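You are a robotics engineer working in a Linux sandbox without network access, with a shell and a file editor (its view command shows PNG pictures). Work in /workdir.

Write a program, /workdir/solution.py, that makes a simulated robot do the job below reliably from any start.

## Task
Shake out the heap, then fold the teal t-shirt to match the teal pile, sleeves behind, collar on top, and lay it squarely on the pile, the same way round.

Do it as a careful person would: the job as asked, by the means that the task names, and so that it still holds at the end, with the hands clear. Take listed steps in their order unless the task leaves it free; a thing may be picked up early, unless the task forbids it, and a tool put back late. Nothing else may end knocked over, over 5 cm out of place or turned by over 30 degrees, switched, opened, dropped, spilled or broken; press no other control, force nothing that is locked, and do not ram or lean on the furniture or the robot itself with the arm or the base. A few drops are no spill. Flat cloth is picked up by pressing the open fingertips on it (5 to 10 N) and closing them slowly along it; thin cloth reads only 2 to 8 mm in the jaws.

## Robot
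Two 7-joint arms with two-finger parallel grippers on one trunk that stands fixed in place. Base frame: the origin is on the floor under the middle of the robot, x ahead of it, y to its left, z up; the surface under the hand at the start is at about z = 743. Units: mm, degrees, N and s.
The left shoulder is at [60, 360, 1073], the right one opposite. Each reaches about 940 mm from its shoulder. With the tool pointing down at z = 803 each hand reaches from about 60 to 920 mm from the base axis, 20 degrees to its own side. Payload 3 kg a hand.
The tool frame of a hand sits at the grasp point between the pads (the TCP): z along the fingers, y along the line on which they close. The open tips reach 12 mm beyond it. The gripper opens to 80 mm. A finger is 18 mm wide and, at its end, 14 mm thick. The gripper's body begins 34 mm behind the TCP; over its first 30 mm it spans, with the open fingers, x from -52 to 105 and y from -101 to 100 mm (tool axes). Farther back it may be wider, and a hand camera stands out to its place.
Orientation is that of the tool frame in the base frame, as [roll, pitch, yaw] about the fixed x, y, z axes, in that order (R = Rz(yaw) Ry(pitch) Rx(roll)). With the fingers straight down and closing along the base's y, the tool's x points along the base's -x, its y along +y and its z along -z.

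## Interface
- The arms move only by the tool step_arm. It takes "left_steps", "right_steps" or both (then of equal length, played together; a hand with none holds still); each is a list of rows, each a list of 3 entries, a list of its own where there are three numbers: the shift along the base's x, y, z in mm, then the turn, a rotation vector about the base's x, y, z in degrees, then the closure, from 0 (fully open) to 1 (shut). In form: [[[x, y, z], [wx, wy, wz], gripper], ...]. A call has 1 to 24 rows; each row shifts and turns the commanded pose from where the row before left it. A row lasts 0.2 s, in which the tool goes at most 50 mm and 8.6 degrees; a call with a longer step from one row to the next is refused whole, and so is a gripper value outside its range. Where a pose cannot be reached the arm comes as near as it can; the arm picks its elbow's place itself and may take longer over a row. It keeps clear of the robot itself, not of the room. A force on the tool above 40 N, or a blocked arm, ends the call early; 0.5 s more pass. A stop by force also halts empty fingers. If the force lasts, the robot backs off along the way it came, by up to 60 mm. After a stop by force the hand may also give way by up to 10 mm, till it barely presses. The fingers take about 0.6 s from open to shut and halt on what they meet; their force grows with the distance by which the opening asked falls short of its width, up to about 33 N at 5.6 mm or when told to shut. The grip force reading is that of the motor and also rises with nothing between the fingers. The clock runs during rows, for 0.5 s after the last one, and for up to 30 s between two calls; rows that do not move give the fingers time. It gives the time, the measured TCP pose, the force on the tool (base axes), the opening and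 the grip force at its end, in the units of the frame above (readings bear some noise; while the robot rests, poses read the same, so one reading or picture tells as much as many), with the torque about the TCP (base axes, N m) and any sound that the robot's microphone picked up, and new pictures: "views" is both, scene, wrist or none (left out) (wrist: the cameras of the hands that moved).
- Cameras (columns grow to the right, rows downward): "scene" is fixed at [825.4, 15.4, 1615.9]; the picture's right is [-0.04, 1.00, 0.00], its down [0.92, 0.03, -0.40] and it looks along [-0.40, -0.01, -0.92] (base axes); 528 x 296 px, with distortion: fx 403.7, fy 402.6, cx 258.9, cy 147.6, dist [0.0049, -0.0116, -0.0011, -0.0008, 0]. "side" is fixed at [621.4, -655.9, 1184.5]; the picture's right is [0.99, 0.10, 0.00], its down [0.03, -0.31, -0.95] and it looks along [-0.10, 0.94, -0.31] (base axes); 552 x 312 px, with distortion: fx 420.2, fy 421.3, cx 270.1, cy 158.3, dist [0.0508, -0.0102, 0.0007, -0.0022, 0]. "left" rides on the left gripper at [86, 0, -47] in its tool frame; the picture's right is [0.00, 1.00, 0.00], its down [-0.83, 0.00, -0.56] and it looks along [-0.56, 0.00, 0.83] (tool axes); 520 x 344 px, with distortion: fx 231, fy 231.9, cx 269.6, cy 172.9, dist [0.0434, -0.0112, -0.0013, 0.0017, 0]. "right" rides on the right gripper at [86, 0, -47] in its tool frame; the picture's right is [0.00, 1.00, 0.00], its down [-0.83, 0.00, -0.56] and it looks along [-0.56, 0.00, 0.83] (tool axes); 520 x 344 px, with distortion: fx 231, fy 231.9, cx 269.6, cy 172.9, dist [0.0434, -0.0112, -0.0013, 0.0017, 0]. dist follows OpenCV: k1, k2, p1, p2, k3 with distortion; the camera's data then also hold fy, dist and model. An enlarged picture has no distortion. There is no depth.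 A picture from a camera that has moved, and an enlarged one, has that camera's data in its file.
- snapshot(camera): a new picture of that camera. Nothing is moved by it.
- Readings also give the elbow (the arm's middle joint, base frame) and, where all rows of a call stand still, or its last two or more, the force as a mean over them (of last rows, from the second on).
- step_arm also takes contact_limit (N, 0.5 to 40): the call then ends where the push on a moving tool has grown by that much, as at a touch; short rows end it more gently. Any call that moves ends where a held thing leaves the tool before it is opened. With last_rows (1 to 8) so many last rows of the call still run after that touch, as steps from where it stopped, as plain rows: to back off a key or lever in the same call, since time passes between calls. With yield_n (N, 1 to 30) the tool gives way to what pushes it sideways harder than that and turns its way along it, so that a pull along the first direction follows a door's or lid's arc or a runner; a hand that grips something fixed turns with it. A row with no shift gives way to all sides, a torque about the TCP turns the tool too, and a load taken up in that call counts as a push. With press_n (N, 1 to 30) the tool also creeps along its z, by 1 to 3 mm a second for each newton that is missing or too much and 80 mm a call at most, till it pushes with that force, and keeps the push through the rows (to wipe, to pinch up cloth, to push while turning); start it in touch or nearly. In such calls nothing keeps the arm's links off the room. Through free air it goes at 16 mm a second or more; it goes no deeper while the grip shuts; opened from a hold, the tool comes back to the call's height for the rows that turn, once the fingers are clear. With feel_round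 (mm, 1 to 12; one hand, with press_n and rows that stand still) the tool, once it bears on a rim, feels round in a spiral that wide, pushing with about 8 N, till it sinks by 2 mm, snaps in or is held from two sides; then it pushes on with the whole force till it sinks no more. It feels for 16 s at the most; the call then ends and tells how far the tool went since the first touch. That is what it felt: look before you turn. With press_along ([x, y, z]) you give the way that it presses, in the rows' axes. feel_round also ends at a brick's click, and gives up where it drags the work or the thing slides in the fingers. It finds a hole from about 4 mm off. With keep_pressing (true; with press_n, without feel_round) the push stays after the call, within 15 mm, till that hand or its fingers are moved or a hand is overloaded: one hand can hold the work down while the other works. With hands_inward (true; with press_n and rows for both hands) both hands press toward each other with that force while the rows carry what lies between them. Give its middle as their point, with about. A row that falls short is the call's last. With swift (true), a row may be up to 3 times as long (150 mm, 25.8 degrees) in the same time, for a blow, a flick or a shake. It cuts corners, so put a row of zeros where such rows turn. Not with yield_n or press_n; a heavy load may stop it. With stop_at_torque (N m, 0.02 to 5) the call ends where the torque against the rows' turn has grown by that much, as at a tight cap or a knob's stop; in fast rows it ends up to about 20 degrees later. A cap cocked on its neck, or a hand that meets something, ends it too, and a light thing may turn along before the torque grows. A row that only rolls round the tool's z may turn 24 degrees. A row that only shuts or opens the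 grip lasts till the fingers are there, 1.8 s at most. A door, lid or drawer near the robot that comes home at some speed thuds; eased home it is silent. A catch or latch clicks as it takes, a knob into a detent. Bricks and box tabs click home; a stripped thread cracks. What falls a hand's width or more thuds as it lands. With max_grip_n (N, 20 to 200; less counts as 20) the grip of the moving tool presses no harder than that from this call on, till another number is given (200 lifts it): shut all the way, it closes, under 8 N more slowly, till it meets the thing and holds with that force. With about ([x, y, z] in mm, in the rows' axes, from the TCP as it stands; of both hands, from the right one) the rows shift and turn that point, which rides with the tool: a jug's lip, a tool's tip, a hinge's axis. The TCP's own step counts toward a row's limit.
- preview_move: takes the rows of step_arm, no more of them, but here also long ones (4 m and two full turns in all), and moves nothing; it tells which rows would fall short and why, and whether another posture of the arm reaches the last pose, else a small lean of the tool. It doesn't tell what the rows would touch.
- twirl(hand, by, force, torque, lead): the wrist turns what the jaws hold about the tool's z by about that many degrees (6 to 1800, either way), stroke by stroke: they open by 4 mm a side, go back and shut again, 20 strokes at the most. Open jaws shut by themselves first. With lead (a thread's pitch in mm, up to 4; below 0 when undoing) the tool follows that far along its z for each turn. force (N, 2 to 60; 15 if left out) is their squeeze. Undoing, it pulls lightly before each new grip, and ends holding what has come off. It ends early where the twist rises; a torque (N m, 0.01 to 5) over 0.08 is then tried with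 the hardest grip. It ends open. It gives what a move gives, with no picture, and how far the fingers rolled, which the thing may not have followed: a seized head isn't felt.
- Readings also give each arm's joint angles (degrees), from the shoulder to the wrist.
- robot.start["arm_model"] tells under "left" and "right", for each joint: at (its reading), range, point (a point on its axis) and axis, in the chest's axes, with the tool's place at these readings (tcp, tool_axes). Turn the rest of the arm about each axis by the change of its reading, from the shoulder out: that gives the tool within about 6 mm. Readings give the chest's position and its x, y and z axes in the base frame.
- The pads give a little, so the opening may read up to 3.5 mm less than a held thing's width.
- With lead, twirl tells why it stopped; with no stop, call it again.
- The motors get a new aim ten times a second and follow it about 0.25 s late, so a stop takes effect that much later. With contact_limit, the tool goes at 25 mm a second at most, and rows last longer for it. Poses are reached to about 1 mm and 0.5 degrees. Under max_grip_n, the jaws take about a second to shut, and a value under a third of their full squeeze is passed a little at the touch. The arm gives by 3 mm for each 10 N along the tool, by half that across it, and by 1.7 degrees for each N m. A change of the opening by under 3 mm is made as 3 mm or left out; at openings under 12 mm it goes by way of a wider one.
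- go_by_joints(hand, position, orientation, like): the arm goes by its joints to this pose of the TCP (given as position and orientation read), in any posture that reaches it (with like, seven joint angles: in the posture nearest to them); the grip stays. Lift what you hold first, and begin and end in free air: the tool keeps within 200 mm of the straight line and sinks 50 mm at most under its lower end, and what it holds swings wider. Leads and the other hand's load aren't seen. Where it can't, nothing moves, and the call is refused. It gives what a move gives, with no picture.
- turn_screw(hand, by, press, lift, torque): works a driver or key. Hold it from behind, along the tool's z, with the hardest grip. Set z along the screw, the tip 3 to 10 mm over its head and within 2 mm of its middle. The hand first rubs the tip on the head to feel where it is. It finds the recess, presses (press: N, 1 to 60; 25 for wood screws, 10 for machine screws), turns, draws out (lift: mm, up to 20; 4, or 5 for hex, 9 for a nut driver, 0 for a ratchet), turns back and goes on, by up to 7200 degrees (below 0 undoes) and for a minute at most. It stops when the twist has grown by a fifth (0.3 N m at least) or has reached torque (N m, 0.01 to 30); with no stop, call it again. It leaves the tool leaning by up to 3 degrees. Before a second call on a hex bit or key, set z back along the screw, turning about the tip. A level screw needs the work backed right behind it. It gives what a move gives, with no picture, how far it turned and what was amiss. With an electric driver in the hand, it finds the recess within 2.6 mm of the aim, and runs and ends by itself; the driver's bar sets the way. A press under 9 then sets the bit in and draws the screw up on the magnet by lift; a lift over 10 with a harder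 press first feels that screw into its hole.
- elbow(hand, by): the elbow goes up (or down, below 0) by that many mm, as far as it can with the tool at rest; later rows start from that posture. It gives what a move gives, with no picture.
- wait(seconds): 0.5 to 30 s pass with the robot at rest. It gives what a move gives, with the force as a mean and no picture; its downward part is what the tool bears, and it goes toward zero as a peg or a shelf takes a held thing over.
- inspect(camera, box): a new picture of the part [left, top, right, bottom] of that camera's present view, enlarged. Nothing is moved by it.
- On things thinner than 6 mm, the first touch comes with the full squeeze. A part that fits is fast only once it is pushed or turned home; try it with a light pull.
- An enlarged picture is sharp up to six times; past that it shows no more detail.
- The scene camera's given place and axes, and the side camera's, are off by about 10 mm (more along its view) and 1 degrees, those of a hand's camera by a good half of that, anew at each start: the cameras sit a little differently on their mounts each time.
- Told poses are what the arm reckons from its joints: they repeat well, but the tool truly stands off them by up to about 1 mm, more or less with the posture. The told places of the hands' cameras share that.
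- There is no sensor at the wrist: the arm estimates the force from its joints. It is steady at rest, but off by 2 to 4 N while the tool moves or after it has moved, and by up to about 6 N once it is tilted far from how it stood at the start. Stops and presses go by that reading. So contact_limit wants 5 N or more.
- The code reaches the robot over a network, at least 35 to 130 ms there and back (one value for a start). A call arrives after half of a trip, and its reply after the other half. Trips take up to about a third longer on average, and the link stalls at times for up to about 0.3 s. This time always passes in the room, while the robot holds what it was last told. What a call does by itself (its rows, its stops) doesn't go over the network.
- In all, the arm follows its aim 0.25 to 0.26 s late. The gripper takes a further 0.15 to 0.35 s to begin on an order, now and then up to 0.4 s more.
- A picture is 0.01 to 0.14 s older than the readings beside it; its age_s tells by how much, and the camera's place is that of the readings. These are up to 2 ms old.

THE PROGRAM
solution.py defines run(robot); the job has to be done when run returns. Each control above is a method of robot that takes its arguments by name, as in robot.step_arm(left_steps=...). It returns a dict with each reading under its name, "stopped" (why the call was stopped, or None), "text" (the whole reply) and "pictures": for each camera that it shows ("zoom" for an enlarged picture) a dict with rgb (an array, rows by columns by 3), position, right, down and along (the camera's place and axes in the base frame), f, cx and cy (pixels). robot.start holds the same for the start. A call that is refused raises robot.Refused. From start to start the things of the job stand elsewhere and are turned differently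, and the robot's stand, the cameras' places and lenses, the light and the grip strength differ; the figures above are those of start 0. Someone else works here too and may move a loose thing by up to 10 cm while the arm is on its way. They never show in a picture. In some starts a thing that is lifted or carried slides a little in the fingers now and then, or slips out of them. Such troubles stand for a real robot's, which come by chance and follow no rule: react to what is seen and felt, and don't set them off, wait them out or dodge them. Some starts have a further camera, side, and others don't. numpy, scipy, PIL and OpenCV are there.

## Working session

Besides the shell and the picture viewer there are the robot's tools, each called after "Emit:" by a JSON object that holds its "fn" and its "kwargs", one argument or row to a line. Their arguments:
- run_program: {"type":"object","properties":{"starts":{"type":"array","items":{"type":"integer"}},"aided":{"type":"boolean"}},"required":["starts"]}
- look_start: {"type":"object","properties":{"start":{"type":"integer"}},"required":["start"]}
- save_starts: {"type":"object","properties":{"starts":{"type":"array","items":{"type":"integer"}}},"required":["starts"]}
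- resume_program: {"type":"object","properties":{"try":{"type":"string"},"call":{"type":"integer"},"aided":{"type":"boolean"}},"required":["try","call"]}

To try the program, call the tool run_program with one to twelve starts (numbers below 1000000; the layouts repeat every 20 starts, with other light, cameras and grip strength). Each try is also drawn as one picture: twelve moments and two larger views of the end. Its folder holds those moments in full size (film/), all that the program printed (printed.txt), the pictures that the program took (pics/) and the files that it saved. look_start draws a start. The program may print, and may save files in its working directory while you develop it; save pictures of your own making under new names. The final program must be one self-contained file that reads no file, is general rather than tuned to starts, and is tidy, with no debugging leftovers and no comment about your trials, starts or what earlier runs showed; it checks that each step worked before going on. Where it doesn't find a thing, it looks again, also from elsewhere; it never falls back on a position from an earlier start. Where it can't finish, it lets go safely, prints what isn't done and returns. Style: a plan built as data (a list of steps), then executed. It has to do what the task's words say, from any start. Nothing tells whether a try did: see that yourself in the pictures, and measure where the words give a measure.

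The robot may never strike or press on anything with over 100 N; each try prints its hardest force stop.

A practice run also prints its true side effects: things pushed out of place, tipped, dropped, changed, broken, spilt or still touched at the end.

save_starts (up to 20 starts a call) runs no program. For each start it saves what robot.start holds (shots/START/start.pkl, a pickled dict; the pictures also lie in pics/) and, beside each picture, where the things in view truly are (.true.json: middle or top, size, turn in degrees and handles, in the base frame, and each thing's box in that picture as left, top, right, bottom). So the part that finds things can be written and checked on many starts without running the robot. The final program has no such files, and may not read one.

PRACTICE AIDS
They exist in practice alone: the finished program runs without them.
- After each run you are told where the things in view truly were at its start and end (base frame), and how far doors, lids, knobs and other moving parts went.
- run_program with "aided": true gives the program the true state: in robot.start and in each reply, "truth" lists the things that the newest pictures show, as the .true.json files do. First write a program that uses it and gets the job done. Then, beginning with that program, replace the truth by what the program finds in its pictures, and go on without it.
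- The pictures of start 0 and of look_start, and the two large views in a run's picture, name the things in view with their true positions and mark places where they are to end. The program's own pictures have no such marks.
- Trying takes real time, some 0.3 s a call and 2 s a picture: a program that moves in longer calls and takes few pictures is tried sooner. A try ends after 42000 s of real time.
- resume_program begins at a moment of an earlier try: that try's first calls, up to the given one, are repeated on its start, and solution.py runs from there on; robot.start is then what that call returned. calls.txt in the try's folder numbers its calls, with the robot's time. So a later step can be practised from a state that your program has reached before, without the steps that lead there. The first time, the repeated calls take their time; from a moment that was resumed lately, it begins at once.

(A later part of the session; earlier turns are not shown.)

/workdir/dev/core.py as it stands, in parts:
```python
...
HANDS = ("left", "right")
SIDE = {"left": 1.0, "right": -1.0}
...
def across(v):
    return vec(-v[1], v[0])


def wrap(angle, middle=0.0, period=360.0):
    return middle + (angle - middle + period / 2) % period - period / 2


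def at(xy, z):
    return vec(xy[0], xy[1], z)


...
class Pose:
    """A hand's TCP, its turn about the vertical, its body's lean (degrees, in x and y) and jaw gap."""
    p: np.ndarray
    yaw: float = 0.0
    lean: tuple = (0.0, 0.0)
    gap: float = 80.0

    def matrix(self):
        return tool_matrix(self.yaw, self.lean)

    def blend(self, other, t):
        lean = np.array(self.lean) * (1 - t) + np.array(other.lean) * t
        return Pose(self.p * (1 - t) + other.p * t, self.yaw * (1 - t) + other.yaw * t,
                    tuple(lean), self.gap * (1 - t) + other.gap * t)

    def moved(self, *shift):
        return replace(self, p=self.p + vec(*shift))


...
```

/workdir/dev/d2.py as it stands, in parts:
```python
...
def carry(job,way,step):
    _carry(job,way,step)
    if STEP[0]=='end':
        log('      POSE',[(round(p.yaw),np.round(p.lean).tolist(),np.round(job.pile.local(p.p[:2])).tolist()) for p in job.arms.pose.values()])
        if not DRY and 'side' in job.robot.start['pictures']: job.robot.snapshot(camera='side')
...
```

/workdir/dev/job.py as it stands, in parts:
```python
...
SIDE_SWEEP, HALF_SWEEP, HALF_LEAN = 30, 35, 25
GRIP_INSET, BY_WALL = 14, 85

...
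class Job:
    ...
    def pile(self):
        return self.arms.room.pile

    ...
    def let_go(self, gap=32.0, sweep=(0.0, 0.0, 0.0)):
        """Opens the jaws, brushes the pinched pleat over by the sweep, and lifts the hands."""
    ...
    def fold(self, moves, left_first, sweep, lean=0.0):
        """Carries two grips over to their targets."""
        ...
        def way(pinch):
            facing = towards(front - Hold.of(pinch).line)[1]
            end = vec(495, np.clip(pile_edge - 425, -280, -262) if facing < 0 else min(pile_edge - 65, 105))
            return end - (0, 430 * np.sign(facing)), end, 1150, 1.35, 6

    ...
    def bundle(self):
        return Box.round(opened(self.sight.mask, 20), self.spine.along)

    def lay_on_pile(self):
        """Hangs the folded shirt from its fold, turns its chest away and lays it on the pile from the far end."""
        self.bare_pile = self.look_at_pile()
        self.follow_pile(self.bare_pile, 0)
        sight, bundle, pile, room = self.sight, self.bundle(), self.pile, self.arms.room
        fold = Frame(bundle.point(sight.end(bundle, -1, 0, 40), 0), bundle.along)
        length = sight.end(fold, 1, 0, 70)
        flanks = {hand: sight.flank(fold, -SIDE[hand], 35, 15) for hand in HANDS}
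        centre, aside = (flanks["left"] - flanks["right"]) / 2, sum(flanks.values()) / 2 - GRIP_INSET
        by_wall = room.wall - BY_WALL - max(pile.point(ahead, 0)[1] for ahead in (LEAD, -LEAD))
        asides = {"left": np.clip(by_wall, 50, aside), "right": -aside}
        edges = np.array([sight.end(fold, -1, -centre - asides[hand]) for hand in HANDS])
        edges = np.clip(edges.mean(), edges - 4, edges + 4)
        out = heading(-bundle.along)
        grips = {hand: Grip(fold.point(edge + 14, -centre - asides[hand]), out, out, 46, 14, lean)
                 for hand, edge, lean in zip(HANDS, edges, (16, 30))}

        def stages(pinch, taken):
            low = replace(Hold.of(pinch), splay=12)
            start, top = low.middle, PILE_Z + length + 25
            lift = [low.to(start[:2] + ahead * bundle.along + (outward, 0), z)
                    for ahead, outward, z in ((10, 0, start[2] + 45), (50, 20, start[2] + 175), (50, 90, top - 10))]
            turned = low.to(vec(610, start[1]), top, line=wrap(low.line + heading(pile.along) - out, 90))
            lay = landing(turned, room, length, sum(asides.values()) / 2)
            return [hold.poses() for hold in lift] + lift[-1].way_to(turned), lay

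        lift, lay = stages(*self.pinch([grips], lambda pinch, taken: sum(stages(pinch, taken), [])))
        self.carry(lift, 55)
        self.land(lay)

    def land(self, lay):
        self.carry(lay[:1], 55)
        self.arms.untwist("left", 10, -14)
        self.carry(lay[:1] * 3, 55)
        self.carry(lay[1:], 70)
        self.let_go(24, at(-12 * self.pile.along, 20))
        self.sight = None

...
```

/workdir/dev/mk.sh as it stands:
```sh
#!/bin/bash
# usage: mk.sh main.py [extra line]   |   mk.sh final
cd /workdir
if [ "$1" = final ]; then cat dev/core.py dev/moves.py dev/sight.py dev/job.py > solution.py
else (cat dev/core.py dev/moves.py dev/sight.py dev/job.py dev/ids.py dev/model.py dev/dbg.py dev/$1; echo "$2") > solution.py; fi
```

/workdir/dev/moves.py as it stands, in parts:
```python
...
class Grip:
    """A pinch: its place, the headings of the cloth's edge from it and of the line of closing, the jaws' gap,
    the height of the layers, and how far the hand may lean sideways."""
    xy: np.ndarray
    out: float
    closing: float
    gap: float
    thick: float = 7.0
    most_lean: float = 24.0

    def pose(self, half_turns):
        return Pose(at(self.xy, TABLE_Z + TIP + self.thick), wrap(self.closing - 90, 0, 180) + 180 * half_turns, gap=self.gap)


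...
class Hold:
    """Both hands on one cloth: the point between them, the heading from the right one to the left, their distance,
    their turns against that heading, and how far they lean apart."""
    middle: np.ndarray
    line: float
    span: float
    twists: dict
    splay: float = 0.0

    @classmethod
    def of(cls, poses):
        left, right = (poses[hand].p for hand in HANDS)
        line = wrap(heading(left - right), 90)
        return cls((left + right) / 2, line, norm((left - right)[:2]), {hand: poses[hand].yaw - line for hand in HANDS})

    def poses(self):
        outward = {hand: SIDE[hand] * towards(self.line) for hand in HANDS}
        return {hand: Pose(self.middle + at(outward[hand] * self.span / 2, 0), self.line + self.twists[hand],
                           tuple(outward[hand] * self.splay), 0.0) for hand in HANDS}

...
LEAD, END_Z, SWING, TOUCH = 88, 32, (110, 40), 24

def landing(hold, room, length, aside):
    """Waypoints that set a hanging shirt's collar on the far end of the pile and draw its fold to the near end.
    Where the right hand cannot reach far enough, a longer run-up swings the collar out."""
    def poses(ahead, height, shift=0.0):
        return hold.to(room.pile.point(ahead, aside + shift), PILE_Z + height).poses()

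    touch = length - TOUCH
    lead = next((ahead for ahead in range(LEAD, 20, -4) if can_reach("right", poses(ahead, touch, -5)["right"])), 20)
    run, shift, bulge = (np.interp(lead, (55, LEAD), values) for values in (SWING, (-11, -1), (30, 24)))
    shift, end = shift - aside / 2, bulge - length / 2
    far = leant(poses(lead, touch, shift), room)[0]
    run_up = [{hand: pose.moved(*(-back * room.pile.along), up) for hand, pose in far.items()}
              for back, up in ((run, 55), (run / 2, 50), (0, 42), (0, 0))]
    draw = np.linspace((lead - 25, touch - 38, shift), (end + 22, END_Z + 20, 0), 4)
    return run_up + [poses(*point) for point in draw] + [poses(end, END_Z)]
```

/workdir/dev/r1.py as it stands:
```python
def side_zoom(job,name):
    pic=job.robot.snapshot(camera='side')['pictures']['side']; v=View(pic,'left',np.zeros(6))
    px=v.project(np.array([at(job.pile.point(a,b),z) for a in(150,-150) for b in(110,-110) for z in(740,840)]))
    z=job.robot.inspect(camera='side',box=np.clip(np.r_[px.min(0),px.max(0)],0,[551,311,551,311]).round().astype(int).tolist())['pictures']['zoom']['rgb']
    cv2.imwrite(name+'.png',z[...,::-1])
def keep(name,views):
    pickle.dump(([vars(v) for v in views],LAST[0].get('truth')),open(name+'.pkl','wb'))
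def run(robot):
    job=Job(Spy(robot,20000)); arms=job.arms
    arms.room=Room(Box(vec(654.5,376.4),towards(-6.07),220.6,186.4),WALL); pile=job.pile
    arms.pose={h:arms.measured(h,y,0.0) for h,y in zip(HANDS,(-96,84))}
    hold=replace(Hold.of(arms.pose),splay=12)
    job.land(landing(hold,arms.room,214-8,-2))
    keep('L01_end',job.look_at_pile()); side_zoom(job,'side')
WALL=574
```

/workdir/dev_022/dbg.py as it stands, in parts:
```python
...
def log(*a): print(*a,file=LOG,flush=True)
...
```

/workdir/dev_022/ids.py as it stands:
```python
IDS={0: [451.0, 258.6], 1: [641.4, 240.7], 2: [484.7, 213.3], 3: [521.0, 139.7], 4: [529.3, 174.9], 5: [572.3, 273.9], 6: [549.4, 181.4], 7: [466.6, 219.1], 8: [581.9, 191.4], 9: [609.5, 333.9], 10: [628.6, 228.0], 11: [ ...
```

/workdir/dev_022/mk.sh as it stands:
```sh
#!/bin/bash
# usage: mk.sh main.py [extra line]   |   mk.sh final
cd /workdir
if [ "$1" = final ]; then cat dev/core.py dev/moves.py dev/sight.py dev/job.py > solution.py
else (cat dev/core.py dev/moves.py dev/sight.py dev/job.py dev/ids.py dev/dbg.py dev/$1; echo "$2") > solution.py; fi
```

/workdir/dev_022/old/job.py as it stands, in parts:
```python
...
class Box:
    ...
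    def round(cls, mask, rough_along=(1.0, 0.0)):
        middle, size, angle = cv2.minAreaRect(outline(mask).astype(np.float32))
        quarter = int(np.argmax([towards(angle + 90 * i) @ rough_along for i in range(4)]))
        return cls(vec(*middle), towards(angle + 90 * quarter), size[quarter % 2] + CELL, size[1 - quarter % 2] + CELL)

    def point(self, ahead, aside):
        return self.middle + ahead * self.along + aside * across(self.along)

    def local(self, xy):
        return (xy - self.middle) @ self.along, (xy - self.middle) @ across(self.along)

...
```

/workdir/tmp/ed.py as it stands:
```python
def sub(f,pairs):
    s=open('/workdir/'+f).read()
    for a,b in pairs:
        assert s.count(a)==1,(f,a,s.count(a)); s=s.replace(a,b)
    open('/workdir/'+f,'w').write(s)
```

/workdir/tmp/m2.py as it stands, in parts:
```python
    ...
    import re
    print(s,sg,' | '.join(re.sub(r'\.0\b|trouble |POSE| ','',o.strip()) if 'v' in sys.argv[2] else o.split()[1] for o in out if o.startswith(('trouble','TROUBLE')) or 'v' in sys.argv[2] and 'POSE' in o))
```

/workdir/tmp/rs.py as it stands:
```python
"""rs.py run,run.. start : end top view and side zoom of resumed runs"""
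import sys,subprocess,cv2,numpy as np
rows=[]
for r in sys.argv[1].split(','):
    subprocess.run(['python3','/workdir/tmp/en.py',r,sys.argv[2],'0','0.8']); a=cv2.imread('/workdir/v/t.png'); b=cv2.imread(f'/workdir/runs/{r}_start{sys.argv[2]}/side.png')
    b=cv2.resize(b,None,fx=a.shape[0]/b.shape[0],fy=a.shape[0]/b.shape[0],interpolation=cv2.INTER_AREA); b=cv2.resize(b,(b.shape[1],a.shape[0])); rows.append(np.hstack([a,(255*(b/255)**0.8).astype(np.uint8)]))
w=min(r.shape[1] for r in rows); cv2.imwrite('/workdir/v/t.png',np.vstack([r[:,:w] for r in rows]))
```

```bash
cd /workdir; sed -i 's/^WALL=574/WALL=526/' dev/r1.py; bash dev/mk.sh r1.py
```

```text
(no output)
```

Emit:
{"fn": "resume_program", "kwargs": {
  "try": "024_start49",
  "call": 179,
  "aided": true
}}

```text
start 49: the program ran to its end; ended at 308 s after 10 calls; force stops 0; side effects: none; picture: runs/027_start49/film.png
truly, at the start (base frame, mm): teal t-shirt middle [667.0, 4.0, 775.0], its own corners (two of the hem, then the upper outer ends) [[746.0, 9.0, 744.0], [674.0, -1.0, 744.0], [618.0, 102.0, 744.0], [722.0, -73.0, 744.0]], the middle of its top edge [583.0, 25.0, 748.0], 20% lying open; folded teal t-shirt middle [655.0, 375.0, 771.0], turned -96.0 degrees; folded teal t-shirt middle [665.0, 372.0, 750.0], turned -99.0 degrees; gift tray middle [592.0, -528.0, 755.0], turned -90.0 degrees
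truly, at the end (base frame, mm): teal t-shirt middle [634.0, 398.0, 798.0], its own corners (two of the hem, then the upper outer ends) [[722.0, 479.0, 763.0], [721.0, 343.0, 805.0], [638.0, 365.0, 796.0], [642.0, 442.0, 808.0]], the middle of its top edge [739.0, 389.0, 783.0], 24% lying open; folded teal t-shirt middle [655.0, 375.0, 771.0], turned -96.0 degrees; folded teal t-shirt middle [665.0, 372.0, 750.0], turned -99.0 degrees; wicker basket middle [945.0, 392.0, 785.0], turned -90.0 degrees
```

```bash
cd /workdir; python3 tmp/rs.py 026,027 49; cut -c1-190 runs/027_start49/log.txt | head -12
```

```text
49 [('H1', 75, 65, 789), ('H2', 94, -27, 788), ('S1', 0, -20, 797), ('S2', -19, 39, 802), ('N', 87, 13, 783)] 824.0
49 [('H1', 56, 110, 763), ('H2', 69, -25, 805), ('S1', -16, -12, 796), ('S2', -20, 65, 808), ('N', 82, 23, 783)] 826.0
[1   111s  295.9] land n9 c1.0 swift max_grip_n | l [633, 436, 1020.6] F[-0.9, -2.5, -0.5] o7.3/16 E[192, 353, 1371] | r [620, 305, 1018.5] F[-0.1, -0.6, -5.2] o6.6/22 E[279, -163, 1215] 
      J [[9, 9, -9, 116, -31, 60, -80], [37, 50, 18, 67, 22, 28, -56]]
      T [[621, 502, 842], [616, 336, 824], [625, 359, 935], [633, 441, 938], [640, 392, 829]] open 0.11 top 1035.0
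[2   143s  297.3] land n3 c0.2 swift max_grip_n | l [633, 435, 1019.3] F[-0.6, -2.2, 0.4] o7.3/15 E[193, 353, 1371] | r [621, 304, 1018.3] F[0.3, -0.4, -4.6] o6.6/22 E[280, -164, 1214] 
      J [[9, 10, -9, 116, -31, 60, -79], [37, 50, 18, 66, 22, 28, -56]]
      T [[617, 500, 840], [610, 338, 823], [626, 358, 935], [634, 439, 936], [644, 390, 827]] open 0.11 top 1033.0
[3   221s  300.7] land n9 c0.4 swift max_grip_n | l [587, 447, 815.1] F[0.7, 1.2, 1.8] o7.3/16 E[284, 360, 1311] | r [573, 318, 815.5] F[1.5, 0.4, -2.2] o6.3/22 E[307, -149, 1105] 
      J [[0, 29, -1, 121, -48, 52, -59], [34, 71, 28, 59, 24, 30, -64]]
      T [[722, 479, 766], [719, 341, 807], [637, 364, 796], [639, 443, 807], [734, 387, 783]] open 0.21 top 828.0
[4   286s  303.5] land/let_go n3 c0.0 max_grip_n | l [575, 450, 867.9] F[-0.1, 0.5, -1.2] o24.5/0 E[248, 361, 1340] | r [562, 316, 869.4] F[0.3, -1.3, -0.2] o24.1/0 E[305, -160, 1152] 
      J [[0, 20, 0, 125, -46, 55, -63], [32, 63, 29, 67, 24, 29, -62]]
      T [[722, 479, 763], [721, 343, 805], [638, 365, 796], [642, 442, 808], [739, 389, 783]] open 0.24 top 826.0
```

View /workdir/v/t.png

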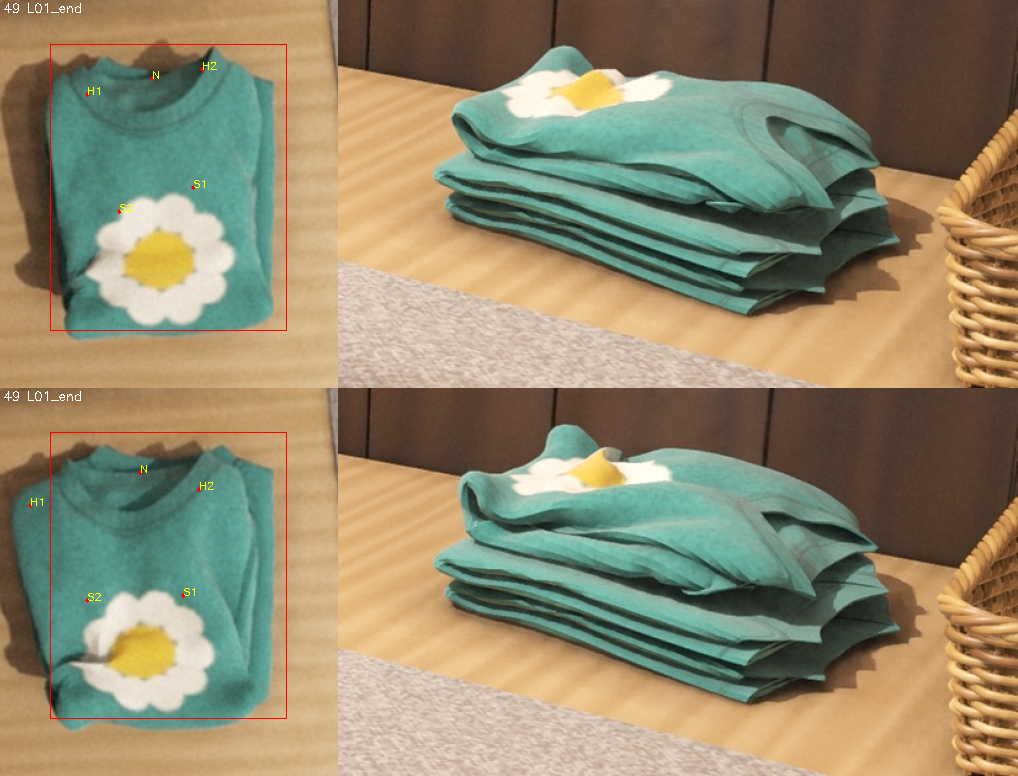

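```bash
cd /workdir; python3 - <<'E'
exec(open('tmp/ed.py').read())
sub('dev/job.py',[('self.let_go(24, at(-12 * self.pile.along, 20))','self.let_go(END_GAP, at(-END_SWEEP * self.pile.along, END_RISE))'),
('GRIP_INSET, BY_WALL = 14, 85','GRIP_INSET, BY_WALL, END_GAP, END_SWEEP, END_RISE = 14, 85, 24, 12, 20')])
E
sed -i 's/^WALL=526/WALL=574/' dev/r1.py; bash dev/mk.sh r1.py "END_GAP,END_SWEEP,END_RISE=30,36,8"
```

```text
(no output)
```

Emit:
{"fn": "resume_program", "kwargs": {
  "try": "024_start49",
  "call": 179,
  "aided": true
}}

```text
start 49: the program ran to its end; ended at 310 s after 10 calls; force stops 0; side effects: none; picture: runs/028_start49/film.png
truly, at the start (base frame, mm): teal t-shirt middle [667.0, 4.0, 775.0], its own corners (two of the hem, then the upper outer ends) [[746.0, 9.0, 744.0], [674.0, -1.0, 744.0], [618.0, 102.0, 744.0], [722.0, -73.0, 744.0]], the middle of its top edge [583.0, 25.0, 748.0], 20% lying open; folded teal t-shirt middle [655.0, 375.0, 771.0], turned -96.0 degrees; folded teal t-shirt middle [665.0, 372.0, 750.0], turned -99.0 degrees; gift tray middle [592.0, -528.0, 755.0], turned -90.0 degrees
truly, at the end (base frame, mm): teal t-shirt middle [640.0, 382.0, 798.0], its own corners (two of the hem, then the upper outer ends) [[742.0, 428.0, 792.0], [742.0, 333.0, 789.0], [651.0, 351.0, 797.0], [639.0, 416.0, 802.0]], the middle of its top edge [743.0, 377.0, 787.0], 23% lying open; folded teal t-shirt middle [655.0, 375.0, 771.0], turned -96.0 degrees; folded teal t-shirt middle [665.0, 372.0, 750.0], turned -99.0 degrees; wicker basket middle [945.0, 392.0, 785.0], turned -90.0 degrees
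```

```bash
cd /workdir; python3 tmp/rs.py 026,028 49
```

```text
49 [('H1', 75, 65, 789), ('H2', 94, -27, 788), ('S1', 0, -20, 797), ('S2', -19, 39, 802), ('N', 87, 13, 783)] 824.0
49 [('H1', 81, 62, 792), ('H2', 91, -33, 789), ('S1', -1, -24, 797), ('S2', -20, 39, 802), ('N', 87, 11, 787)] 824.0
```

View /workdir/v/t.png

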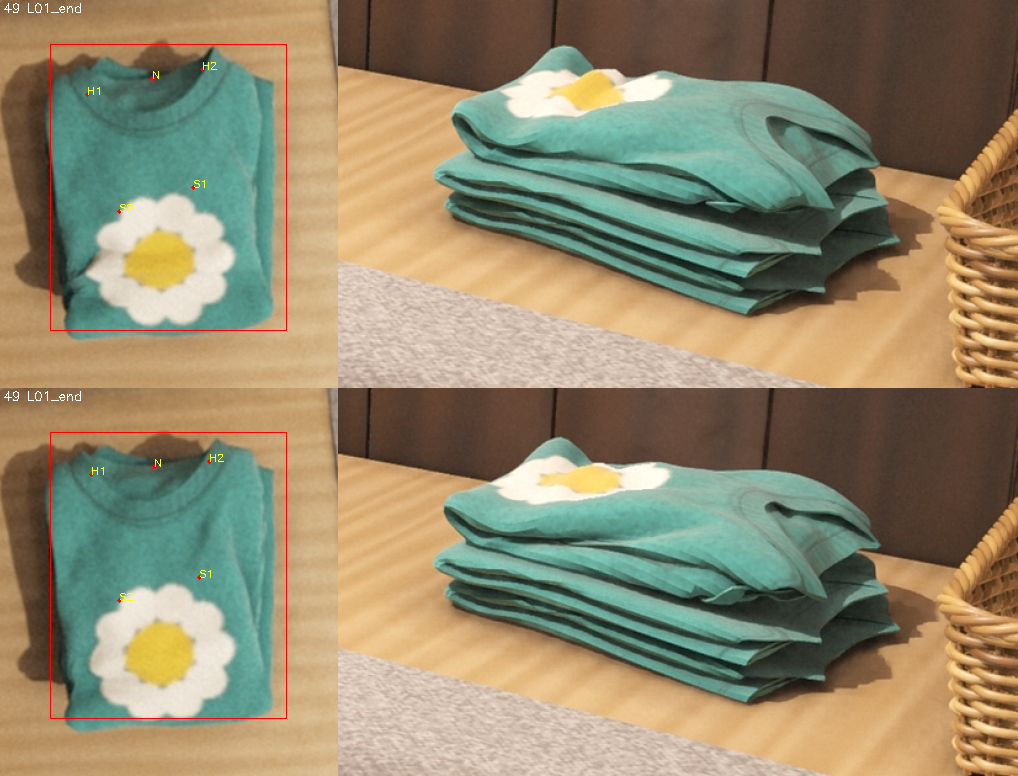

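```bash
cd /workdir; python3 - <<'E'
exec(open('tmp/ed.py').read())
sub('dev/moves.py',[
('''    the height of the layers, and how far the hand may lean sideways."""''','''    the height of the layers, the hand's lean, and by how much more it may lean sideways."""'''),
('''    most_lean: float = 24.0
''','''    lean: tuple = (0.0, 0.0)
    most_lean: float = 24.0
'''),
('wrap(self.closing - 90, 0, 180) + 180 * half_turns, gap=self.gap)','wrap(self.closing - 90, 0, 180) + 180 * half_turns,\n                    self.lean, self.gap)'),
('their turns against that heading, and how far they lean apart."""','their turns against that heading, and how far the left and the right one lean outward."""'),
('splay: float = 0.0','splay: tuple = (0.0, 0.0)'),
('tuple(outward[hand] * self.splay), 0.0) for hand in HANDS}','tuple(outward[hand] * splay), 0.0) for hand, splay in zip(HANDS, self.splay)}'),
('def landing(hold, room, length, aside):','def landing(hold, room, length, aside, far_aside):'),
('shift, end = shift - aside / 2, bulge - length / 2','shift, end = shift + far_aside - aside, bulge - length / 2'),
('poses(ahead, touch, -5)["right"]','poses(ahead, touch, far_aside - aside - 5)["right"]'),
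('(30, 24)))','(33, 28)))'),
])
sub('dev/job.py',[
('''        centre, aside = (flanks["left"] - flanks["right"]) / 2, sum(flanks.values()) / 2 - GRIP_INSET
        by_wall = room.wall - BY_WALL - max(pile.point(ahead, 0)[1] for ahead in (LEAD, -LEAD))
        asides = {"left": np.clip(by_wall, 50, aside), "right": -aside}
''','''        centre, aside = (flanks["left"] - flanks["right"]) / 2, min(sum(flanks.values()) / 2 - GRIP_INSET, 76)
        cramped = np.clip(max(pile.point(ahead, aside)[1] for ahead in (LEAD, -LEAD)) + 118 - room.wall, 0, 45)
        asides = {"left": aside - 0.35 * cramped, "right": 0.15 * cramped - aside}
        splay, middle = (12 - 0.55 * cramped, 22 + 0.2 * cramped), sum(asides.values()) / 2
'''),
('''        grips = {hand: Grip(fold.point(edge + 14, -centre - asides[hand]), out, out, 46, 14, lean)
                 for hand, edge, lean in zip(HANDS, edges, (16, 30))}
''','''        grips = {hand: Grip(fold.point(edge + 14, -centre - asides[hand]), out, out, 46, 14,
                            tuple(-SIDE[hand] * lean * across(bundle.along)), 6)
                 for hand, edge, lean in zip(HANDS, edges, splay)}
'''),
('splay=12)','splay=splay)'),
('landing(turned, room, length, sum(asides.values()) / 2)','landing(turned, room, length, middle - 0.15 * cramped, middle - 0.25 * cramped)'),
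('GRIP_INSET, BY_WALL, END_GAP, END_SWEEP, END_RISE = 14, 85, 24, 12, 20','GRIP_INSET, END_GAP, END_SWEEP, END_RISE = 15, 30, 36, 8'),
])
sub('dev/d2.py',[("        log('      POSE'","        if len(way)>1: log('      FAR',[np.round(p.lean).tolist() for p in way[3].values()],np.round(job.pile.local(way[3]['right'].p[:2])).tolist())\n        log('      POSE'")])
E
cat > tmp/mm.sh <<'E'
python3 tmp/m2.py $1 ev 2>&1 | sed 's/ *FAR/FAR/' | python3 -c "
import sys,re
for l in sys.stdin:
    p=l.strip().split(' | '); print(*p[0].split('[')[0].split(),'pinch',p[0][p[0].rfind('[(',0,p[0].rfind('),(')):],p[-2] if len(p)>1 else '',p[-1])"
E
bash dev/mk.sh d2.py; sed -i "s/'v' in sys.argv\[2\] and 'POSE' in o/'v' in sys.argv[2] and ('POSE' in o or 'FAR' in o)/" tmp/m2.py; bash tmp/mm.sh 18,14,19,15,0,2,9,13,17,12,5,3,8,7
```

```text
Traceback (most recent call last): pinch :  Traceback (most recent call last):
File "/workdir/tmp/m2.py", line 24, in <module> pinch >  File "/workdir/tmp/m2.py", line 24, in <module>
G pinch [(180,90),(400,92),(420,54)])); job.lay_on_pile(); G['STEP'][0]=''  G['STEP'][0]='end'; job.sight=FakeSight(job.spine,sym([(180,90),(400,92),(420,54)])); job.lay_on_pile(); G['STEP'][0]=''
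~~~~~~~~~~~~~~~^^ pinch ^  ~~~~~~~~~~~~~~~^^
File "/workdir/solution.py", line 1073, in lay_on_pile pinch e  File "/workdir/solution.py", line 1073, in lay_on_pile
self.land(lay) pinch )  self.land(lay)
~~~~~~~~~^^^^^ pinch ^  ~~~~~~~~~^^^^^
File "/workdir/solution.py", line 1078, in land pinch d  File "/workdir/solution.py", line 1078, in land
self.carry(lay pinch )  self.carry(lay[:1] * 3, 55)
~~~~~~~~~~^^^^^^^^^^^^^^^^^ pinch ^  ~~~~~~~~~~^^^^^^^^^^^^^^^^^
File "/workdir/solution.py", line 1259, in carry pinch y  File "/workdir/solution.py", line 1259, in carry
if len(way)>1: log('FAR', pinch )  if len(way)>1: log('FAR',[np.round(p.lean).tolist() for p in way[3].values()],np.round(job.pile.local(way[3]['right'].p[:2])).tolist())
~~~^^^ pinch ^  ~~~^^^
IndexError: list index out of range pinch e  IndexError: list index out of range
```

```bash
cd /workdir; sed -i 's/if len(way)>1: log/if len(way)>3: log/' dev/d2.py; bash dev/mk.sh d2.py; bash tmp/mm.sh 18,14,19,15,0,2,9,13,17,12,5,3,8,7
```

```text
18 1 0.3 pinch [(-180,[-4,-0]),(0,[-26,0])] |FAR[[-10,-3],[-29,-10]][-85,-420] FAR[[1,-10],[2,-30]][63,-81] [(-86,[9,-10],[-93,56]),(94,[10,-30],[-93,-76])]
18 -1 53.3 pinch [(0,[4,-0]),(180,[31,-0])] 18 -1 53.3[([438,-73],90),([570,-73],90)][(0,[4,-0]),(180,[31,-0])] TROUBLEthehandscannotgetthere
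14 1 0.1 pinch [(-180,[-4,-0]),(0,[-26,0])] |FAR[[-9,-3],[-29,-9]][56,-412] FAR[[-4,-9],[-11,-28]][63,-81] [(-112,[4,-25],[-93,56]),(68,[5,-36],[-93,-76])]
14 -1 51.5 pinch [(0,[4,-0]),(180,[31,-0])] 14 -1 51.5[([438,-73],90),([570,-73],90)][(0,[4,-0]),(180,[31,-0])] TROUBLEthehandscannotgetthere
19 1 0.5 pinch [(-180,[8,-0]),(0,[-22,0])] |FAR[[2,1],[-24,-8]][-218,-320] FAR[[-1,2],[10,-24]][63,-79] [(-67,[7,2],[-93,67]),(113,[10,-24],[-93,-76])]
19 -1 15.5 pinch [(0,[-8,0]),(180,[27,-0])] |FAR[[-2,1],[25,-7]][-114,-437] FAR[[-1,2],[10,-24]][63,-79] [(-67,[7,2],[-93,67]),(113,[10,-24],[-93,-76])]
15 1 13.4 pinch [(-180,[4,-0]),(0,[-24,0])] |FAR[[-1,-0],[-26,-8]][-212,-350] FAR[[0,-1],[7,-26]][59,-81] [(-75,[8,-1],[-92,64]),(105,[7,-26],[-92,-76])]
15 -1 27 pinch [(0,[-4,0]),(180,[26,-0])] |FAR[[1,-0],[25,-9]][-97,-454] FAR[[0,-1],[7,-26]][59,-81] [(-75,[8,-1],[-92,64]),(105,[7,-26],[-92,-76])]
0 1 9.1 pinch [(-180,[18,-0]),(0,[-16,-0])] |FAR[[11,4],[-21,-7]][-250,-322] FAR[[-5,11],[9,-20]][55,-79] [(-65,[3,19],[-92,76]),(115,[9,-20],[-92,-76])]
0 -1 9.1 pinch [(0,[-15,0]),(180,[26,-0])] |FAR[[-12,3],[21,-6]][-145,-444] FAR[[-5,11],[9,-20]][55,-79] [(-65,[3,19],[-92,76]),(115,[9,-20],[-92,-76])]
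2 1 8.6 pinch [(-180,[18,-0]),(0,[-16,-0])] |FAR[[11,4],[-21,-7]][-258,-283] FAR[[-5,11],[9,-20]][63,-77] [(-66,[3,11],[-93,76]),(114,[9,-20],[-93,-76])]
2 -1 8.6 pinch [(0,[-16,0]),(180,[26,-0])] |FAR[[-12,3],[21,-6]][-153,-409] FAR[[-5,11],[9,-20]][63,-77] [(-66,[3,11],[-93,76]),(114,[9,-20],[-93,-76])]
9 1 14.7 pinch [(-180,[13,-0]),(0,[-19,0])] |FAR[[7,2],[-23,-7]][-80,-451] FAR[[1,7],[-2,-24]][63,-78] [(-96,[1,-9],[-93,72]),(84,[6,-32],[-93,-76])]
9 -1 14.7 pinch [(0,[-13,0]),(180,[26,-0])] |FAR[[-7,2],[22,-8]][69,-509] FAR[[1,7],[-2,-24]][63,-78] [(-96,[1,-9],[-93,72]),(84,[6,-32],[-93,-76])]
13 1 0 pinch [(-180,[18,-0]),(0,[-16,-0])] |FAR[[11,4],[-21,-7]][59,-409] FAR[[4,11],[-8,-21]][63,-77] [(-110,[4,3],[-93,76]),(70,[0,-21],[-93,-76])]
13 -1 0 pinch [(0,[-15,0]),(180,[26,-0])] |FAR[[-11,4],[21,-7]][217,-426] FAR[[4,11],[-8,-21]][63,-77] [(-110,[4,3],[-93,76]),(70,[0,-21],[-93,-76])]
17 1 0 pinch [(0,[18,-0]),(0,[-16,-0])] |FAR[[11,4],[-21,-7]][-7,-438] FAR[[2,12],[-4,-22]][63,-77] [(79,[10,4],[-93,76]),(79,[4,-30],[-93,-76])]
17 -1 0 pinch [(0,[-15,0]),(180,[26,-0])] |FAR[[-11,3],[21,-6]][145,-475] FAR[[2,12],[-4,-22]][63,-77] [(-101,[2,-4],[-93,76]),(79,[4,-22],[-93,-76])]
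12 1 1.3 pinch [(-180,[18,-0]),(0,[-16,-0])] |FAR[[12,3],[-21,-6]][97,-359] FAR[[5,11],[-10,-20]][63,-77] [(-116,[5,3],[-93,76]),(64,[6,-20],[-93,-76])]
12 -1 1.3 pinch [(0,[-16,0]),(180,[26,-0])] |FAR[[-11,4],[21,-7]][261,-367] FAR[[5,11],[-10,-20]][63,-77] [(-116,[5,3],[-93,76]),(64,[6,-20],[-93,-76])]
5 1 0 pinch [(-180,[18,-0]),(0,[-16,-0])] |FAR[[11,4],[-21,-7]][-113,-355] FAR[[1,12],[-1,-22]][63,-77] [(-93,[1,12],[-93,76]),(87,[-1,-22],[-93,-76])]
5 -1 0 pinch [(0,[-15,0]),(180,[26,-0])] |FAR[[-11,4],[21,-7]][35,-419] FAR[[1,12],[-1,-22]][63,-77] [(-93,[1,12],[-93,76]),(87,[-1,-22],[-93,-76])]
3 1 0.2 pinch [(0,[18,-0]),(0,[-16,-0])] |FAR[[12,3],[-21,-6]][-9,-355] FAR[[2,12],[-3,-22]][63,-77] [(81,[10,12],[-93,76]),(81,[5,-22],[-93,-76])]
3 -1 0.2 pinch [(0,[-15,0]),(180,[26,-0])] |FAR[[-11,4],[21,-7]][146,-406] FAR[[2,12],[-3,-22]][63,-77] [(-99,[10,12],[-93,76]),(81,[5,-22],[-93,-76])]
8 1 0 pinch [(-180,[18,-0]),(0,[-16,-0])] |FAR[[11,4],[-21,-7]][-214,-303] FAR[[-4,11],[8,-21]][63,-77] [(-69,[12,11],[-93,76]),(111,[8,-21],[-93,-76])]
8 -1 0 pinch [(0,[-16,0]),(180,[26,-0])] |FAR[[-11,4],[21,-7]][-104,-424] FAR[[-4,11],[8,-21]][63,-77] [(-69,[12,11],[-93,76]),(111,[8,-21],[-93,-76])]
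7 1 0 pinch [(-180,[18,-0]),(0,[-16,-0])] |FAR[[11,4],[-21,-7]][-193,-327] FAR[[-3,12],[5,-21]][63,-77] [(-76,[5,12],[-93,76]),(104,[5,-21],[-93,-76])]
7 -1 0 pinch [(0,[-15,0]),(180,[26,-0])] |FAR[[-11,4],[21,-7]][-69,-432] FAR[[-3,12],[5,-21]][63,-77] [(-76,[5,12],[-93,76]),(104,[5,-21],[-93,-76])]
```

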